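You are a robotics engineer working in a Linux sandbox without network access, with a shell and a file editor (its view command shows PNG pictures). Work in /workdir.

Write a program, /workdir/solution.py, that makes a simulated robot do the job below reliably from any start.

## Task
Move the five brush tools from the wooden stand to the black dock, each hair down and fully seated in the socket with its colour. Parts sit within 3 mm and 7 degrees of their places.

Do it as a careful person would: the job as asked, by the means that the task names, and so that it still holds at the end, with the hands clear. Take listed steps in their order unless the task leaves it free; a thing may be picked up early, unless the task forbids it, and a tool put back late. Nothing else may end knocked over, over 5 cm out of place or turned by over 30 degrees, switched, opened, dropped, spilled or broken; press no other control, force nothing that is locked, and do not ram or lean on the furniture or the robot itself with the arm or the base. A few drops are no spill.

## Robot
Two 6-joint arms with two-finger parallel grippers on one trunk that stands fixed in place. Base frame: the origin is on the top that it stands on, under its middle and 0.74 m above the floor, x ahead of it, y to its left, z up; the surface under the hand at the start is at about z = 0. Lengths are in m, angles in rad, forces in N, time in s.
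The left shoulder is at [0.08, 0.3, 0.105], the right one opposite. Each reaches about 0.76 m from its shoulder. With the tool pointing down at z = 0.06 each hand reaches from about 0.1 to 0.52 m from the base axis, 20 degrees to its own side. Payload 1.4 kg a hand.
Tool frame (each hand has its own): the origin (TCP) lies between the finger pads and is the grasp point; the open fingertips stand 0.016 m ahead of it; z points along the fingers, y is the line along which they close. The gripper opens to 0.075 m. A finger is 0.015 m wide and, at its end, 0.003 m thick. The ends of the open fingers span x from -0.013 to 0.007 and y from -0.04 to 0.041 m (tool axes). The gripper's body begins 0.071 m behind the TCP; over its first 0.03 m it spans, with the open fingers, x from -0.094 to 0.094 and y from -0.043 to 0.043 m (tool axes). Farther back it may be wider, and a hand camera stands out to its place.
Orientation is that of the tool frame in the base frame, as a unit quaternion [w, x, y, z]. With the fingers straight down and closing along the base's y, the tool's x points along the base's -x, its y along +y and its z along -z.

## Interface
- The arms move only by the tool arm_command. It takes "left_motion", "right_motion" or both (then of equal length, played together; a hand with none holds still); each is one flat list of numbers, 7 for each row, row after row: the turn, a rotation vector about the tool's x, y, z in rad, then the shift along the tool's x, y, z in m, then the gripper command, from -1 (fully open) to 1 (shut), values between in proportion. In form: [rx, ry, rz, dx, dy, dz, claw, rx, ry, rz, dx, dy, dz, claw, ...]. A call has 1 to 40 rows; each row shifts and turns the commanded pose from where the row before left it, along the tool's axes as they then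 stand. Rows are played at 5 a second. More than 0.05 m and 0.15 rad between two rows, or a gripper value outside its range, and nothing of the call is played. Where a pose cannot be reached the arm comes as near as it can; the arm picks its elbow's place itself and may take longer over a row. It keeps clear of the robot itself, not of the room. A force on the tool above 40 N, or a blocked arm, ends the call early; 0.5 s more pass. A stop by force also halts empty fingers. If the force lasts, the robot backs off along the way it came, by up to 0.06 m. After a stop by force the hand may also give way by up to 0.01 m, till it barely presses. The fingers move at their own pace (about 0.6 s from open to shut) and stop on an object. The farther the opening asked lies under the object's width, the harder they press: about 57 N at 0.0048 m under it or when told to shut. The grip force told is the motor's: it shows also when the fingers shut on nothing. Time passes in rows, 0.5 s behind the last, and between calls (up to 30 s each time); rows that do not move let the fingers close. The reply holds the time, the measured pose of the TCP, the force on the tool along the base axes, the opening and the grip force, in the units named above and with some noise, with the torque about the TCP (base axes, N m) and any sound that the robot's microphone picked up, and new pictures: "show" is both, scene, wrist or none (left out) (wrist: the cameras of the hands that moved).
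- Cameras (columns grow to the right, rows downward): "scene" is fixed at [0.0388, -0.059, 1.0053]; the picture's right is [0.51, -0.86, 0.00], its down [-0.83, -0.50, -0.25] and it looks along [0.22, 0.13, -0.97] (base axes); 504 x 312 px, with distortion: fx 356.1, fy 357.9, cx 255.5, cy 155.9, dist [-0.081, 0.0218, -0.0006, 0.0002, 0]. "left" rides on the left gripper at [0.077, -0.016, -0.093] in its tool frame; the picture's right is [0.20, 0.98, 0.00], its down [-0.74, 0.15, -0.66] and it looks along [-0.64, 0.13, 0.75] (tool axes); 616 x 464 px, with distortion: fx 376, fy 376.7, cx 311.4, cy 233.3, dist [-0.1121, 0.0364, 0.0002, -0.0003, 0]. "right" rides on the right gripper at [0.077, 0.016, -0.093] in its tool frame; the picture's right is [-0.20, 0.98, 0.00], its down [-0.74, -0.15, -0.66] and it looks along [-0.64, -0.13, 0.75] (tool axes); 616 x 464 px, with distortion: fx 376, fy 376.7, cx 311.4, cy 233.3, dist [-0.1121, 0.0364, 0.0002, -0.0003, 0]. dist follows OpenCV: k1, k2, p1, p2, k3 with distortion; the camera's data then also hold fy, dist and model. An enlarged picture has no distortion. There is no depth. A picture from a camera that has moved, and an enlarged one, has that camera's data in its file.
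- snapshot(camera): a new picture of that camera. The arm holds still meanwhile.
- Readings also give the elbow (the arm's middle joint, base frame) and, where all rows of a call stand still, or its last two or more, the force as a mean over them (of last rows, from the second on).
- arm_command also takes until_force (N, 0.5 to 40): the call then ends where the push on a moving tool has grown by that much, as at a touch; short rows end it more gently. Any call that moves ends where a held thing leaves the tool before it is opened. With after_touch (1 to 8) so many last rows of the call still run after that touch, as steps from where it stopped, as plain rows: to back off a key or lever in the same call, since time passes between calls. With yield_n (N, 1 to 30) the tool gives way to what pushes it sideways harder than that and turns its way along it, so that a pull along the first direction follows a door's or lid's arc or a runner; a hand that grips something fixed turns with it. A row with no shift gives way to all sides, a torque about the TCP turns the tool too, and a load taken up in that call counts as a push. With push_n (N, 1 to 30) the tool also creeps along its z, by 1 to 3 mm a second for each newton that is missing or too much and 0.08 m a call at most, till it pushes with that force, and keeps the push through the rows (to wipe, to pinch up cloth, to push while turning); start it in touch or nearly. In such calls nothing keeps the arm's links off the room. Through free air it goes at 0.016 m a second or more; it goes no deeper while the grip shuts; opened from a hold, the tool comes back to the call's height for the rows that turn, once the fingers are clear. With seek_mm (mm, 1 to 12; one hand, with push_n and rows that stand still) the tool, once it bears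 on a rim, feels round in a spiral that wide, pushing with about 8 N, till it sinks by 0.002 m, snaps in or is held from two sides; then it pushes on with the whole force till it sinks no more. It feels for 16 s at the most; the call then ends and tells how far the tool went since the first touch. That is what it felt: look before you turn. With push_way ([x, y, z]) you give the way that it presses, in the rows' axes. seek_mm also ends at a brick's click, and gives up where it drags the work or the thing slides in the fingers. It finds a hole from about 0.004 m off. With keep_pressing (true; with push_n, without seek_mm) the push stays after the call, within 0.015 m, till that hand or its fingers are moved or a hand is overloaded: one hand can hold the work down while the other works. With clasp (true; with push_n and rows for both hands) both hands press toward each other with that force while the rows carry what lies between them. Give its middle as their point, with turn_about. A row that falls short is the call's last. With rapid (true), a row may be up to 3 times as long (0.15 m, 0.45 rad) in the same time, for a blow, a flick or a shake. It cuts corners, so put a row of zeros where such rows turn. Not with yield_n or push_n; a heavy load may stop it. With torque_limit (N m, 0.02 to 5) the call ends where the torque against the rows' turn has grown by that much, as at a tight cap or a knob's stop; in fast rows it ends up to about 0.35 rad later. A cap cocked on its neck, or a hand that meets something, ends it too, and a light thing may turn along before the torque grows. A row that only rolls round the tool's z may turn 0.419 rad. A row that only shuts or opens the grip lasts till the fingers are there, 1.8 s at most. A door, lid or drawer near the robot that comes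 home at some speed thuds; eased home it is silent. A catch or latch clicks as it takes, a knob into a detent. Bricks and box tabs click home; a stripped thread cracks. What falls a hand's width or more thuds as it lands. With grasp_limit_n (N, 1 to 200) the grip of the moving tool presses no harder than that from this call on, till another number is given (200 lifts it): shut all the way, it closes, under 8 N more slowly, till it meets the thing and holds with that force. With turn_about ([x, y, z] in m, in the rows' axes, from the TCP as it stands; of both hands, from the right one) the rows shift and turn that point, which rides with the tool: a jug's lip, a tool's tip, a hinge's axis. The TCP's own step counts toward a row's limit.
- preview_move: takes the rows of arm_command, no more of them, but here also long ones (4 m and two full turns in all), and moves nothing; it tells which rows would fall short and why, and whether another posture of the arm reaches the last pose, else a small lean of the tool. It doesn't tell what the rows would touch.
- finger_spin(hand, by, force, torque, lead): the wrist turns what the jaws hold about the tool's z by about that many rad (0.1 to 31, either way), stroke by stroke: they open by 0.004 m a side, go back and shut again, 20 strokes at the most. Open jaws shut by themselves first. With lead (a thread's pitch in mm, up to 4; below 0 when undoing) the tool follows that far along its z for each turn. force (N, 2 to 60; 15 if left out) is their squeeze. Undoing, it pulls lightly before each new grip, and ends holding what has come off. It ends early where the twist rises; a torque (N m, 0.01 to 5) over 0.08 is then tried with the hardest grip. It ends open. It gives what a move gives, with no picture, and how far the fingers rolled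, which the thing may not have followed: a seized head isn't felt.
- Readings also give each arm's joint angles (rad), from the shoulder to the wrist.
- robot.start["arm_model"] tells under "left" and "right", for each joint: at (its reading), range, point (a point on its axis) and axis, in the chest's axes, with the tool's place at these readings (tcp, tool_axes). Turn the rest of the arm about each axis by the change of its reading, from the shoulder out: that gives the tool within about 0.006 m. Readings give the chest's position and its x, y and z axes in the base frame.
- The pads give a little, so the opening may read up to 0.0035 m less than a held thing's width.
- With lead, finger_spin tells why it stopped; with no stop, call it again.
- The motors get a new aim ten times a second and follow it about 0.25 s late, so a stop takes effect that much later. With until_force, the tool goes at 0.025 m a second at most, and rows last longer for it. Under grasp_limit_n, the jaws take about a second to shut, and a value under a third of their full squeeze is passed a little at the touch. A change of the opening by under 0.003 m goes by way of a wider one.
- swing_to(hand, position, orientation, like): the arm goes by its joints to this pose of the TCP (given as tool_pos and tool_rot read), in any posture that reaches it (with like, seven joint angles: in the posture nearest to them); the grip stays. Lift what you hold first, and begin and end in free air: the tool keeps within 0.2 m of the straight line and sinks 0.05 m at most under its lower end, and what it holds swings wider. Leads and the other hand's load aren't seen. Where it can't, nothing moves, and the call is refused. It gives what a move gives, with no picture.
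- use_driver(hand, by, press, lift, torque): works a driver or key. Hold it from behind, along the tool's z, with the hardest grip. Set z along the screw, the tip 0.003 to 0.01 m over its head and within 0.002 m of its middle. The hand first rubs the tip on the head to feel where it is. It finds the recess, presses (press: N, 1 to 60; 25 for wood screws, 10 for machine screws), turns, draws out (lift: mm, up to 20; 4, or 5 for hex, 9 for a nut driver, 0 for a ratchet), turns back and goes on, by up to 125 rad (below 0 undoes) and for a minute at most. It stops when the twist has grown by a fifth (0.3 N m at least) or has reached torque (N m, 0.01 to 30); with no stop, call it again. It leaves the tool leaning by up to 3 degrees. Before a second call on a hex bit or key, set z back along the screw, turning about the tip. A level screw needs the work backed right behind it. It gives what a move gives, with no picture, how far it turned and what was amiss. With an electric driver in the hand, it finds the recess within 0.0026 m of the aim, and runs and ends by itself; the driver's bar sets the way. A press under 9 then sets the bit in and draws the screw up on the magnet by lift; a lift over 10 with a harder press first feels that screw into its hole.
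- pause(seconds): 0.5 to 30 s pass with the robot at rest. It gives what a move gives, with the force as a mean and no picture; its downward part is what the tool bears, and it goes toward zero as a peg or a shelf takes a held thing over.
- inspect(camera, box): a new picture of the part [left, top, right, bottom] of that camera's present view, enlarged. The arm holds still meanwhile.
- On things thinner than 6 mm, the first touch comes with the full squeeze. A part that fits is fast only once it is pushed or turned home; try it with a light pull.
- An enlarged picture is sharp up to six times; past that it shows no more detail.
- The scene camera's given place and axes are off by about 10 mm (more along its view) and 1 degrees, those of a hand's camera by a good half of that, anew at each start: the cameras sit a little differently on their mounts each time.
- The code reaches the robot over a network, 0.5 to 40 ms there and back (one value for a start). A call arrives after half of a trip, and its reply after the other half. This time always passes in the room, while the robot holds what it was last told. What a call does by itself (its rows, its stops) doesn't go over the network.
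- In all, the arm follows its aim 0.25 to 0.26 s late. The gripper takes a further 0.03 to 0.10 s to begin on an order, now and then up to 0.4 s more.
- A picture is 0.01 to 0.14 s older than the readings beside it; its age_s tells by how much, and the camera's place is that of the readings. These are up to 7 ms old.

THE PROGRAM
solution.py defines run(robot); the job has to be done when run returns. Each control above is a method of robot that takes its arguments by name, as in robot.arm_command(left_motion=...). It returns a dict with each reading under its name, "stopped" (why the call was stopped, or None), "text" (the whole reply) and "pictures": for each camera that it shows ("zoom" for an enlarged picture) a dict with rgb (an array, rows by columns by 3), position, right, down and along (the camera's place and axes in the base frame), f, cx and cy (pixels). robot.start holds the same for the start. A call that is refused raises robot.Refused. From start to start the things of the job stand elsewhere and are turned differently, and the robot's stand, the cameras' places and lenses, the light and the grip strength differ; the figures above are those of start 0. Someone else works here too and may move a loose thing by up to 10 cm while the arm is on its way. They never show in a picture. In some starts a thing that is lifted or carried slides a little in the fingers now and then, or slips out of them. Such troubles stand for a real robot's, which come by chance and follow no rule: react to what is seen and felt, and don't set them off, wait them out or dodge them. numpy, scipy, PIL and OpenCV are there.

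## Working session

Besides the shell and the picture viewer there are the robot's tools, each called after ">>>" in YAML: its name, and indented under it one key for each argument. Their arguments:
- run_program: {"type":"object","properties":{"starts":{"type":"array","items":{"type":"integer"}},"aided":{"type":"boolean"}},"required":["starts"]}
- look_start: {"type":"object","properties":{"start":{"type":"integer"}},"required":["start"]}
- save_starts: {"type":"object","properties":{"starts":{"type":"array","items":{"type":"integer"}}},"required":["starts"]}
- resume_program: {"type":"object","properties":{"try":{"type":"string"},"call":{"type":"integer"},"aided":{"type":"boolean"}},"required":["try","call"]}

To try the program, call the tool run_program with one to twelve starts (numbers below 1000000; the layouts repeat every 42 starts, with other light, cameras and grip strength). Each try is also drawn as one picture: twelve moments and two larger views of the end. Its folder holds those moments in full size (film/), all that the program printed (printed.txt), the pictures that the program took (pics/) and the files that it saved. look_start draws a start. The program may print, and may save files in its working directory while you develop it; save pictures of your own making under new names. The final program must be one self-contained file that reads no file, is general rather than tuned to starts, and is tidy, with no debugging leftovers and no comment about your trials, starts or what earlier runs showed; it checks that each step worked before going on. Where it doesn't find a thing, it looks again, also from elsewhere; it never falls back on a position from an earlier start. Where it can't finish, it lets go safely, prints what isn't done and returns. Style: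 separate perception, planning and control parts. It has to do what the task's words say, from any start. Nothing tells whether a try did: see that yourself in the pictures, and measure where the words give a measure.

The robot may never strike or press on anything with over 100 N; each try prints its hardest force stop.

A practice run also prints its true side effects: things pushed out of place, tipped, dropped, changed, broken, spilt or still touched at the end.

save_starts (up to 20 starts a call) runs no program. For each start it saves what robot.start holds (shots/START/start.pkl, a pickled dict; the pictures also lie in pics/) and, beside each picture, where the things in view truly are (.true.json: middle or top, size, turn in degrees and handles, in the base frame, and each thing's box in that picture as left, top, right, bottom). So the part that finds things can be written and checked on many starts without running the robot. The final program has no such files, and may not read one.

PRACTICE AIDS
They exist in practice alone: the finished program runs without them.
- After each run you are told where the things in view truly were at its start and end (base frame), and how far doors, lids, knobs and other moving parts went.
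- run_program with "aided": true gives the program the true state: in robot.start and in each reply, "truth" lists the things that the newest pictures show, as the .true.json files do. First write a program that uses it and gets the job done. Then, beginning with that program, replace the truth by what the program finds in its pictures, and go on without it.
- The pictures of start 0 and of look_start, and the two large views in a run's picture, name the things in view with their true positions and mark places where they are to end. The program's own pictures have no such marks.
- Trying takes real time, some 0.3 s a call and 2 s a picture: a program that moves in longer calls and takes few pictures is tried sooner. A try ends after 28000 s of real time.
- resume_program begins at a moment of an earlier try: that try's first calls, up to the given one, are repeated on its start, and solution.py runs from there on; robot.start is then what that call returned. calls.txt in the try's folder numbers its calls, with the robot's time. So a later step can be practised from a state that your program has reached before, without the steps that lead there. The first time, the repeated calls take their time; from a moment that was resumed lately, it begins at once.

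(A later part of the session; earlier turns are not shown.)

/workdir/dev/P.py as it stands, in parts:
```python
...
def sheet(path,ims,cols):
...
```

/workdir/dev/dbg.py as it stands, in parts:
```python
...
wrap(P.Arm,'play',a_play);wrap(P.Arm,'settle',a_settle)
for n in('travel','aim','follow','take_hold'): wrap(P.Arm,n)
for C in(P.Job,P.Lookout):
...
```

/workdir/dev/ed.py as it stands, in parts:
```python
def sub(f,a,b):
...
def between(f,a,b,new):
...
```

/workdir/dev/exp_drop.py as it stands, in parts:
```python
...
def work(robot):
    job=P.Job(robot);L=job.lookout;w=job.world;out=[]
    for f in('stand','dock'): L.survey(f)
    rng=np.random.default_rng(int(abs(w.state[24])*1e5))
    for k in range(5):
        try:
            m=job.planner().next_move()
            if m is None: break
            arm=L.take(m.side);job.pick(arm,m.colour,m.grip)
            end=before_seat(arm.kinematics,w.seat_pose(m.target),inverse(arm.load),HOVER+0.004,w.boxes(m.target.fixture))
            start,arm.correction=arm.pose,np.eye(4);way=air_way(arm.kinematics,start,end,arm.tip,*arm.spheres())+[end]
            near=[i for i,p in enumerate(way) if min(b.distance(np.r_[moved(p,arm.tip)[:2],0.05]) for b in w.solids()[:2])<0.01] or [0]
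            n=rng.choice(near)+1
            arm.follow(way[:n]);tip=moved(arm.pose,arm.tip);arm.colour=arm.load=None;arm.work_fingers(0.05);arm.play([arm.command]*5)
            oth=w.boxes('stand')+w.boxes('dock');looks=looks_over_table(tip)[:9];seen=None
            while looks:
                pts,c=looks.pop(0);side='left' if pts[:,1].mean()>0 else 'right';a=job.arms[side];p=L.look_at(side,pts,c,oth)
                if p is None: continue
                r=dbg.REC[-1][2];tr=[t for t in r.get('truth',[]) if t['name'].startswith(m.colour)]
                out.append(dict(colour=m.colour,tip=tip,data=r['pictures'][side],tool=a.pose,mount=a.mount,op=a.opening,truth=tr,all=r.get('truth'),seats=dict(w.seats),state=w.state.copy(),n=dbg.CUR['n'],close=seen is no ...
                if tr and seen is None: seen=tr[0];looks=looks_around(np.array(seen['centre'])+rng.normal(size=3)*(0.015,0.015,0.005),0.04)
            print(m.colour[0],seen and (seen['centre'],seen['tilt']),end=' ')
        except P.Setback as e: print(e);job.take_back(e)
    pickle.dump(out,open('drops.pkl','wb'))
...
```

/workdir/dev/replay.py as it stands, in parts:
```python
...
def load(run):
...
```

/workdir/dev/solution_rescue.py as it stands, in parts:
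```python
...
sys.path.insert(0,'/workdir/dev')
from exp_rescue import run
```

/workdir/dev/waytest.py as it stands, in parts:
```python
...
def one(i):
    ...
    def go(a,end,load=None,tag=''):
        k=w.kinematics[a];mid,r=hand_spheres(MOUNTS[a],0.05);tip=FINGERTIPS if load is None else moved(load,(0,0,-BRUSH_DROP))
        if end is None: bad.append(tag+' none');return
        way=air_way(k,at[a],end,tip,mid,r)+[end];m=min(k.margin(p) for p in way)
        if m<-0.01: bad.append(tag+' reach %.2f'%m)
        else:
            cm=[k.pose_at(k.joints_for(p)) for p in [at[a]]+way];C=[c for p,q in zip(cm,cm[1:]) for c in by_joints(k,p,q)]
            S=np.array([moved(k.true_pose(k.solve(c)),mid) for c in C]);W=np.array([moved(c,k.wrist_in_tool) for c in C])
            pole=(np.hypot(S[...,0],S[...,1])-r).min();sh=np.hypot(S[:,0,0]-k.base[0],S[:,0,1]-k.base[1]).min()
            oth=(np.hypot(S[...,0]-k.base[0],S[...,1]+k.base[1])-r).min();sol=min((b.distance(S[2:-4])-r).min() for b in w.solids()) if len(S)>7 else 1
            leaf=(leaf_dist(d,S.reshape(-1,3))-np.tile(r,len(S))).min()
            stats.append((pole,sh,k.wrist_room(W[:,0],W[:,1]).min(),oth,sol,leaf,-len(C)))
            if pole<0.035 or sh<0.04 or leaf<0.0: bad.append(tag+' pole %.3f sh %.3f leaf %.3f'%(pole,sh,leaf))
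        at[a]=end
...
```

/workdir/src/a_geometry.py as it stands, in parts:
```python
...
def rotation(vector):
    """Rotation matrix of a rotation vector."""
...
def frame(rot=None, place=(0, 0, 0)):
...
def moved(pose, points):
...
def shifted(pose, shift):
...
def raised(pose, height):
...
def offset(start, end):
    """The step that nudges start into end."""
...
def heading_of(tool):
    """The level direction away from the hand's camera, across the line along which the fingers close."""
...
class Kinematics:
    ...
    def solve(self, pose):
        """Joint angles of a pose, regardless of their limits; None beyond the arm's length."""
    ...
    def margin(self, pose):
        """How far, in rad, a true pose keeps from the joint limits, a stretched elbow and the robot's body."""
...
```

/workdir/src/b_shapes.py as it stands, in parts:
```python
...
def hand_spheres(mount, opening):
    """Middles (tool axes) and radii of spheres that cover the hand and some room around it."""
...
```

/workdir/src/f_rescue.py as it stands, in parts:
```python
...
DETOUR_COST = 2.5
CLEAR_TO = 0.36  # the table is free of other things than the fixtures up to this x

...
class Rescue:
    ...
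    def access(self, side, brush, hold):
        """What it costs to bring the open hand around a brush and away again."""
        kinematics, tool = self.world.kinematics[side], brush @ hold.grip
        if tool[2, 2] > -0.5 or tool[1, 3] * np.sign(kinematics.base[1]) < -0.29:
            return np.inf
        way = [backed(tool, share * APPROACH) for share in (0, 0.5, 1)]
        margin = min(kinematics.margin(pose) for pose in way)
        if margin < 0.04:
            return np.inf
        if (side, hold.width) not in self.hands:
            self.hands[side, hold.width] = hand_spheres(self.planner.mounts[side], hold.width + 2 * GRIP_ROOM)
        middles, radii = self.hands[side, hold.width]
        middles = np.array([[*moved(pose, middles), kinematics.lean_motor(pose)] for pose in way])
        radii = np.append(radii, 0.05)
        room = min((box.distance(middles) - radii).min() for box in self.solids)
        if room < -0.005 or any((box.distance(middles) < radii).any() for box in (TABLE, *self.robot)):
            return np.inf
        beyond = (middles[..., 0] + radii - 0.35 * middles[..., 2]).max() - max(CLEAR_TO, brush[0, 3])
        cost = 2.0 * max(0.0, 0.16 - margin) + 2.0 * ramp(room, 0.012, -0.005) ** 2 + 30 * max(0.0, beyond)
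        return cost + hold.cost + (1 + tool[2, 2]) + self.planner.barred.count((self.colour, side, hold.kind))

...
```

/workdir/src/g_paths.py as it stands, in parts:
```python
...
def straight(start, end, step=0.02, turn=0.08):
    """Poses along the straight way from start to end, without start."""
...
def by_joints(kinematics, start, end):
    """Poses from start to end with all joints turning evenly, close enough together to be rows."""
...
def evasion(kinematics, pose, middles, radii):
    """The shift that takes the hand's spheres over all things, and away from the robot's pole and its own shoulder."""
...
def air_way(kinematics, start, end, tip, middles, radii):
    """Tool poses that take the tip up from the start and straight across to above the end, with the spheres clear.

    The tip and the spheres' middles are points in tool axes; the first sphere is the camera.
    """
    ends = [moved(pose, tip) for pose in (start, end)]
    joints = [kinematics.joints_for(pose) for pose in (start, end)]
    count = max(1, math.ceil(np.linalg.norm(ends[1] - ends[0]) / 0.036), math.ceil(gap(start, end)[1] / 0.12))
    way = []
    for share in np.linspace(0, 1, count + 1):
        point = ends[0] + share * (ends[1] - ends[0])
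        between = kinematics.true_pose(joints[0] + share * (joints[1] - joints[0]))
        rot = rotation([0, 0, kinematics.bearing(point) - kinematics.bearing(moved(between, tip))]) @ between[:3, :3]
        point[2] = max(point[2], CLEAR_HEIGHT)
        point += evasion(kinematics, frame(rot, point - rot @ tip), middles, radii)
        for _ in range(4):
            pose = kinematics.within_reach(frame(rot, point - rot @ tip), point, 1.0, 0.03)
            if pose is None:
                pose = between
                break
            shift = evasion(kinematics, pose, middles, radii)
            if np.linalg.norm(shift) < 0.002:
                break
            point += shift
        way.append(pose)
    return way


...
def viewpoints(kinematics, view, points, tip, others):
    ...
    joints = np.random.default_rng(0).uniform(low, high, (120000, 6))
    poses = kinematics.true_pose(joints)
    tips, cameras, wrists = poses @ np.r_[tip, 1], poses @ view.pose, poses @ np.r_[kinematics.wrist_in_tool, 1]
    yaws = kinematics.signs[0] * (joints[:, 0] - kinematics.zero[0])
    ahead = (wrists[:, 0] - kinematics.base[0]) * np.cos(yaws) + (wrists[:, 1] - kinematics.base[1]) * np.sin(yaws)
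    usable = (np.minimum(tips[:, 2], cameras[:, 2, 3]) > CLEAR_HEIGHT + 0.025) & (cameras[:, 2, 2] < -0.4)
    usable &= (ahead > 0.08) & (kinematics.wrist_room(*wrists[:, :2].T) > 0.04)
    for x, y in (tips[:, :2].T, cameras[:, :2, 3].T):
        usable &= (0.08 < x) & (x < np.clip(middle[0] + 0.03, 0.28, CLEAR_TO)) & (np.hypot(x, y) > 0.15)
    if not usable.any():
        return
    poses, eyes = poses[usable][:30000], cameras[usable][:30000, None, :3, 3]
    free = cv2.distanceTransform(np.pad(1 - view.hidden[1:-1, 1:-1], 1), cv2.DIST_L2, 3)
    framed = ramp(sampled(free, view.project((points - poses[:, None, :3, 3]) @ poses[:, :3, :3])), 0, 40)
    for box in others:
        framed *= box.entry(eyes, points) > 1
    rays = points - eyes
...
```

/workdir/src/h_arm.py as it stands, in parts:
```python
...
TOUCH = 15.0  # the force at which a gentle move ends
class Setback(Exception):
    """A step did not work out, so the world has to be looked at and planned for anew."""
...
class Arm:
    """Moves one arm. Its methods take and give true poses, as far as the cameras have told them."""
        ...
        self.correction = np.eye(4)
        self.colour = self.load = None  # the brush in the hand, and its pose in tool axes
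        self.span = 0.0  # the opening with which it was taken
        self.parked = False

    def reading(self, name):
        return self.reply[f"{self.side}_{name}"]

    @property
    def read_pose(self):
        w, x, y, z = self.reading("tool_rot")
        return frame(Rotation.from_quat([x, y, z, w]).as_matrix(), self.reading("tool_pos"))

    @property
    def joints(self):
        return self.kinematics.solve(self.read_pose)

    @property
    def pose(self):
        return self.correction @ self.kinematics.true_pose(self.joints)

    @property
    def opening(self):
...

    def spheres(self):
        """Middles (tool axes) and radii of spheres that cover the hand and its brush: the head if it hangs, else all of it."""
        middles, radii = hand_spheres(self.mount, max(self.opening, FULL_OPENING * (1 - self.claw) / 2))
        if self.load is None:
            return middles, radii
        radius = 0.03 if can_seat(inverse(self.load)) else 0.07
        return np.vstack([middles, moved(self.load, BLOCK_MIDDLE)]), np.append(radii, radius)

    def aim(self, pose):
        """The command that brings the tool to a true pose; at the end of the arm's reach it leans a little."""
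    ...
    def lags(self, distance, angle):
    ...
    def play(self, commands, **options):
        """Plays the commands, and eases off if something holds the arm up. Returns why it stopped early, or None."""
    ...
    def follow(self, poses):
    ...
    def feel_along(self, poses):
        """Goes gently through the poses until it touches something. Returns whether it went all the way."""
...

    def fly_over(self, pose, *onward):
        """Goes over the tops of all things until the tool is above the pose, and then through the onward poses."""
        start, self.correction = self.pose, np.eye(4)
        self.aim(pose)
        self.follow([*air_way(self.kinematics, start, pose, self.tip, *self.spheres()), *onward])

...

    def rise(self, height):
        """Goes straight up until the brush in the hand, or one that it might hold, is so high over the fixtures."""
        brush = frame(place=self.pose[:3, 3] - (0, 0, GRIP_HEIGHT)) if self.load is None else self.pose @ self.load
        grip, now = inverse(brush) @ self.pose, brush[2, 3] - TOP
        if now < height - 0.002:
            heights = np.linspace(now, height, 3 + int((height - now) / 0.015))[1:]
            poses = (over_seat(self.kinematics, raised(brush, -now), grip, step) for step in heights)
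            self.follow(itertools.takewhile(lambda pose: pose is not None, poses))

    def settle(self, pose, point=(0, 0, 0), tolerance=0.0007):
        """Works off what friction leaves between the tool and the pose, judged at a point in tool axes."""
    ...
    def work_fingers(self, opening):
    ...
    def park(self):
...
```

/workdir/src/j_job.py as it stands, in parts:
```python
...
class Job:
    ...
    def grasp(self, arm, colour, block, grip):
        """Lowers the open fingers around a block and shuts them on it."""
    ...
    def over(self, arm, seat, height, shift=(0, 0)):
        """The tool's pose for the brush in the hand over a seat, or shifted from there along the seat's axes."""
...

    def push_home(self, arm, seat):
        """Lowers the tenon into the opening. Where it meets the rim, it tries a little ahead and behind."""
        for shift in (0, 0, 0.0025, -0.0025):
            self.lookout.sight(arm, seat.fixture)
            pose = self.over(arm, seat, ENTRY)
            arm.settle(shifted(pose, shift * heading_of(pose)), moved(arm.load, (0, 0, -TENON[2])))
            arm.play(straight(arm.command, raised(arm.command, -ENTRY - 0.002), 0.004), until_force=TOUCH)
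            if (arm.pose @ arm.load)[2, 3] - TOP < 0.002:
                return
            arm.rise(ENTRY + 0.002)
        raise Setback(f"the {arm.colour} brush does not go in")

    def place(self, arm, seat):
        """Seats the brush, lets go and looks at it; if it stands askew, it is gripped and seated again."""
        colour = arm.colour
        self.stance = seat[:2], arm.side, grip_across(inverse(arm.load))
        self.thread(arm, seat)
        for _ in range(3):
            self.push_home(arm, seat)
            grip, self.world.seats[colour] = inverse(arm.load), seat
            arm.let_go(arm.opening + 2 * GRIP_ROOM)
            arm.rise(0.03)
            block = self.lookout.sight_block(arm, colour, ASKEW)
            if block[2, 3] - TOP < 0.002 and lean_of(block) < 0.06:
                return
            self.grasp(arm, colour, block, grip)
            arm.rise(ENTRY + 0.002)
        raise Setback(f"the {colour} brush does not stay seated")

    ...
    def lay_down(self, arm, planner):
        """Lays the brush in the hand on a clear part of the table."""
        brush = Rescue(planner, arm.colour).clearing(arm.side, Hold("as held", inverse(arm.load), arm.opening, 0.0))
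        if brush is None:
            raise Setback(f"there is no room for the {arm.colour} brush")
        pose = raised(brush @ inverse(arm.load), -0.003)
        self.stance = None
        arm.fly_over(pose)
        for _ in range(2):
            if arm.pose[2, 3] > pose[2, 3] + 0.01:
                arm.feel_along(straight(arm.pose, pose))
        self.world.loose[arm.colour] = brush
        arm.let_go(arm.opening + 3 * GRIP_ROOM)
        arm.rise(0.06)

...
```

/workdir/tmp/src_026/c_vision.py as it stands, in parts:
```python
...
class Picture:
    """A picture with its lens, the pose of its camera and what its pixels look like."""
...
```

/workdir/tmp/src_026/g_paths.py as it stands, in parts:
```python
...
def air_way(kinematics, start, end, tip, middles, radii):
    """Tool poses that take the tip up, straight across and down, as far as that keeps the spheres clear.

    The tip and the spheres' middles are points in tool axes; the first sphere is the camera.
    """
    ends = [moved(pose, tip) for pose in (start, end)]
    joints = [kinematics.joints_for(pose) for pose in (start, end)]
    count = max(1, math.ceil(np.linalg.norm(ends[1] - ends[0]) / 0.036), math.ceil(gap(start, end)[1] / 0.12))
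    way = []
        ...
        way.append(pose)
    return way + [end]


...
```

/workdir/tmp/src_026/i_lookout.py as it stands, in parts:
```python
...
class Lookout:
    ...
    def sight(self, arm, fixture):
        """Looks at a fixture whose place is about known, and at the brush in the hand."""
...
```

```bash
cd /workdir/dev; export OMP_NUM_THREADS=1 OPENBLAS_NUM_THREADS=1; cat > t31.py <<'E'
"""When did the leaflet or the stand move?"""
from P import *
for run in sys.argv[1:]:
    R=pickle.load(open(run+'/rec.pkl','rb'));last={}
    for n,(name,k,r) in enumerate(R):
        for x in r.get('truth',[]):
            if x['name'][:4] in('leaf','dryi'):
                v=np.r_[x['centre'][:2],x['yaw']/200]
                if x['name'] in last and np.abs(v-last[x['name']][1]).max()>0.0025: print(run[-11:],x['name'],last[x['name']][0],'->',n,x['centre'],x['yaw'])
                last[x['name']]=n,v
E
python t31.py ../runs/029* ../runs/028* ../runs/026_start{5,18,30,31,33}; sed -n '/^\[44 /,/^\[54 /p' ../runs/029_start32/dbg.txt | grep -v "spot" | cut -c1-170
```

```text
029_start32 leaflet 64 -> 65 [0.47, -0.183, 0.133] -78.0
029_start32 leaflet 66 -> 67 [0.478, -0.18, 0.133] -81.0
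029_start32 leaflet 69 -> 70 [0.482, -0.179, 0.133] -82.0
026_start30 drying stand 147 -> 148 [0.349, 0.188, 0.041] -115.0
[44 100] FOUND True ([0.306, -0.036, 0.018], 'axis', [-0.38, -0.92, -0.0], 'xz -1.00') [([0.312, -0.022, 0.016], 82, 66.0)]
[44 100] TAKE left ('deep', 100, 'w 0.028 cost 0.59')
[45 110]     play r 13 z 0.2488 lag [-0.   0.2 -0.1  0.4  1.3 -1.3] [0.5, 0.5, 0.1] 0.0749 
[45 110]   way out [-0.0, -0.0, 0.0]
[45 110] GATHER yellow
[46 117]     play l 34 z 0.1621 lag [ 0.1  0.1 -0.3  0.8 -1.3  1. ] [1.1, -1.7, 1.2] 0.04 
[47 120]     play l 3 z 0.1055 lag [ 0.2  0.  -0.1  0.2 -1.6 -0.2] [0.5, -1.8, 0.3] 0.04 {'until_force': 15.0}
[47 120] SIGHT_LOOSE yellow
[48 120]   fixture 0.75 41 [ 3.2 -0.1  0.1 -1.3  1.4  2.7]
[48 120]   loose [0.3115, -0.0287, 0.0193] [([0.312, -0.022, 0.016], 82, 66.0)]
[49 122]     play l 3 z 0.0627 lag [ 0.2  0.2 -0.2 -0.4 -1.2  0.1] [0.0, 0.6, 0.7] 0.04 {'until_force': 15.0}
[49 122]   settled [-0.4 -1.2  0.1] 0.4
[49 122] SIGHT_LOOSE yellow
[50 122]   fixture 0.67 49 [ 1.5 -0.  -0.4 -1.2 -0.8  2.4]
[50 122]   loose [0.31, -0.0307, 0.0204] [([0.312, -0.022, 0.016], 82, 66.0)]
[51 125]     play l 2 z 0.0359 lag [-0.7 -0.1 -0.4  2.  -0.3  6.7] [3.3, 2.3, 11.1] 0.04 {'until_force': 15.0}
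[52 126]     play l 1 z 0.0340 lag [-1.1 -0.4 -0.2  3.6 -0.7  9.4] [4.3, 3.8, 17.9] 0.0403 
[53 126]     play l 1 z 0.0333 lag [-1.5 -0.8 -0.2  4.5 -1.1 12. ] [5.7, 4.9, 21.9] 0.0403 
[53 126]   settled [ 1.5 -0.5  3.9] 0.7
[54 127]     play l 1 z 0.0352 lag [-0.5 -0.  -0.1  1.6  0.2  2. ] [-0.2, 2.5, 1.2] 0.0403 
```

```bash
cd /workdir/dev; export OMP_NUM_THREADS=1 OPENBLAS_NUM_THREADS=1; cat > t32.py <<'E'
from P import *
ims=[]
for i in(32,19,4,25,7,11,13,36,45):
    s=pickle.load(open(f'/workdir/shots/{i}/start.pkl','rb'));p=Picture(s['pictures']['scene'])
    im=(p.rgb[:,:,::-1]*255).astype(np.uint8);ims.append(im)
sheet('/workdir/tmp/v.jpg',ims,3)
E
python t32.py
```

```text
(no output)
```

View /workdir/tmp/v.jpg

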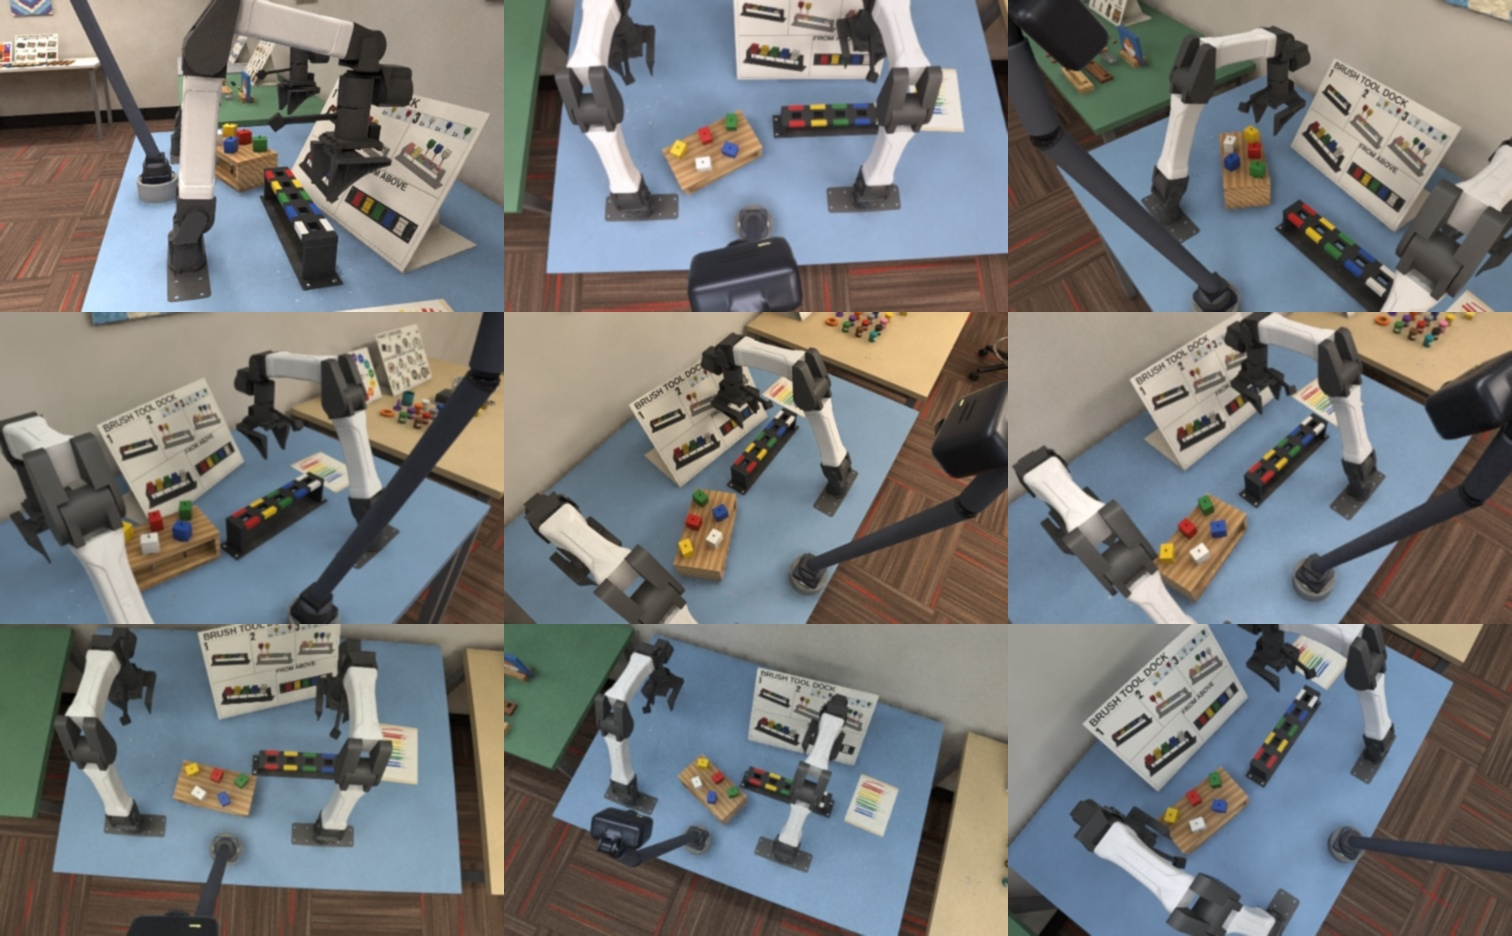

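```bash
cd /workdir/dev; export OMP_NUM_THREADS=1 OPENBLAS_NUM_THREADS=1; cat > /tmp/e6.py <<'E'
from ed import *
between('h_arm.py','    def fly_over(self','    def rise(','''    def head_for(self, pose):
        """Goes to the pose by a way over all things, gently where that comes low. Returns whether nothing was touched."""
        start, self.correction = self.pose, np.eye(4)
        middles, radii = self.spheres()
        self.aim(pose)
        way = air_way(self.kinematics, start, pose, self.tip, middles, radii)
        lowest = [min(moved(step, self.tip)[2], (moved(step, middles)[:, 2] - radii).min()) for step in way]
        high = next((index for index, height in enumerate(lowest) if height < TOP + 0.008), len(way))
        self.follow(way[:high])
        return self.feel_along(way[high:])

    def travel(self, pose):
        if not self.head_for(pose):
            raise Setback("something is in the hand's way")
        if self.lags(0.008, 0.05):
            self.command = self.read_pose

''')
sub('g_paths.py','take the tip up from the start and straight across to above the end, with the spheres clear.','take the tip up, straight across and down, as far as that keeps the spheres clear.')
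sub('g_paths.py','    return way\n','    return way + [end]\n')
sub('g_paths.py','''                pose = between
''','''                lifts = np.linspace(evasion(kinematics, between, middles, radii)[2], 0, 6)
                pose = raised(between, next((lift for lift in lifts if kinematics.margin(raised(between, lift)) > 0.01), 0))
''')
between('j_job.py','        self.stance = None\n        arm.fly_over','        self.world.loose[arm.colour] = brush','''        if not arm.head_for(pose) and arm.pose[2, 3] > pose[2, 3] + 0.01:
            if math.dist(arm.pose[:2, 3], pose[:2, 3]) > 0.04:
                raise Setback("something is in the hand's way")
            arm.feel_along(straight(arm.pose, pose))
''')
between('j_job.py','    def push_home','    def place(','''    def push_home(self, arm, seat):
        """Lowers the tenon into the opening. Where it meets the rim, it tries a little ahead and behind."""
        for shift in (0, 0.0025, -0.0025, 0):
            arm.rise(ENTRY + 0.002 * (arm.height < ENTRY - 0.004))
            self.lookout.sight(arm, seat.fixture)
            pose = self.over(arm, seat, ENTRY)
            arm.settle(shifted(pose, shift * heading_of(pose)), moved(arm.load, (0, 0, -TENON[2])))
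            arm.play(straight(arm.command, raised(arm.command, -ENTRY - 0.002), 0.004), until_force=TOUCH)
            if arm.height < 0.002:
                break

''')
sub('j_job.py','''            arm.rise(ENTRY + 0.002 * (arm.height < ENTRY - 0.004))
''','''            if arm.height < ENTRY - 0.003:
                arm.rise(ENTRY + 0.002)
''')
sub('j_job.py','for shift in (0, 0.0025, -0.0025, 0):','for shift in (0, 0, 0.0025, -0.0025, 0):')
sub('j_job.py','''            self.grasp(arm, colour, block, grip)
            arm.rise(ENTRY + 0.002)
''','''            self.grasp(arm, colour, block, grip)
''')
sub('h_arm.py','''    def spheres(self):''','''    @property
    def height(self):
        """How high the block in the hand is over the fixtures."""
        return (self.pose @ self.load)[2, 3] - TOP

    def spheres(self):''')
sub('f_rescue.py','CLEAR_TO = 0.36','CLEAR_TO = 0.32')
sub('f_rescue.py','+ 30 * max(0.0, beyond)','+ 40 * max(0.0, beyond)')
sub('g_paths.py','0.28, CLEAR_TO))','0.28, CLEAR_TO + 0.04))')
E
python - < /tmp/e6.py; sed -i 's/,tip,mid,r)+\[end\];/,tip,mid,r);/' waytest.py; sed -i 's/arm.spheres())+\[end\]$/arm.spheres())/' exp_rescue.py exp_drop.py; sed -i "s/for n in('travel','aim'/for n in('travel','head_for','aim'/" dbg.py
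cat > exp_body2.py <<'E'
"""Practice only: asks preview_move about low poses of the left hand near both bases and the pole."""
from P import *
import P
def run(robot):
    other=Arm(robot,'right');other.park();arm=Arm(robot,'left');arm.work_fingers(0.045);K=arm.kinematics;rng=np.random.default_rng(0);out=[];t0=time.time();start=arm.read_pose
    while time.time()-t0<600 and len(out)<5000:
        u=rng.random()
        xy=(rng.uniform(0.04,0.2),rng.uniform(-0.42,-0.1)) if u<0.4 else (rng.uniform(-0.06,0.14),rng.uniform(-0.1,0.1)) if u<0.6 else (rng.uniform(-0.06,0.2),rng.uniform(0.1,0.48))
        lean=rng.uniform(0,1.2);d=rng.uniform(0,6.28)
        pose=frame(rotation([lean*np.cos(d),lean*np.sin(d),0])@rotation([0,0,rng.uniform(0,6.28)])@np.diag([-1.,1,-1]),(*xy,rng.uniform(0.02,0.035)))
        j=K.solve(pose)
        if j is None or min((j-K.low).min(),(K.high-j).min())<0.03: continue
        mid,r=hand_spheres(MOUNTS['left'],0.045)
        if (moved(pose,mid)[:,2]-r).min()<0: continue
        poses=by_joints(K,start,pose)
        if len(poses)>40: continue
        rows=[]
        for a,b in zip([start]+poses,poses): rows+=[*map(float,offset(a,b)),arm.claw]
        try: text=robot.preview_move(left_motion=rows)['text']
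        except robot.Refused as e: text='REFUSED '+str(e)
        out.append((np.array(poses),text))
    pickle.dump((robot.start['arm_model'],out),open('body.pkl','wb'));print(len(out))
E
sed 's/exp_rescue/exp_body2/' solution_rescue.py > ../solution.py
```

```text
(no output)
```

>>> run_program:
  starts: [0]
  aided: true

```text
start 0: the program ran to its end; ended at 144 s after 3538 calls; force stops 0; side effects: none; picture: runs/030_start0/film.png
truly, at the start (base frame, m): yellow brush tool middle [0.316, 0.3, 0.071], turned -34.0 degrees; blue brush tool middle [0.297, 0.171, 0.071], turned -119.0 degrees; red brush tool middle [0.343, 0.229, 0.071], turned 11.0 degrees; white brush tool middle [0.27, 0.241, 0.071], turned -89.0 degrees; green brush tool middle [0.37, 0.159, 0.071], turned -9.0 degrees; drying stand middle [0.313, 0.217, 0.041], turned -69.0 degrees; leaflet middle [0.581, -0.053, 0.133], turned -95.0 degrees
truly, at the end (base frame, m): yellow brush tool middle [0.316, 0.3, 0.071], turned -34.0 degrees; blue brush tool middle [0.297, 0.171, 0.071], turned -119.0 degrees; red brush tool middle [0.343, 0.229, 0.071], turned 11.0 degrees; white brush tool middle [0.27, 0.241, 0.071], turned -89.0 degrees; green brush tool middle [0.37, 0.159, 0.071], turned -9.0 degrees; drying stand middle [0.313, 0.217, 0.041], turned -69.0 degrees; leaflet middle [0.581, -0.053, 0.133], turned -95.0 degrees
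3536
```

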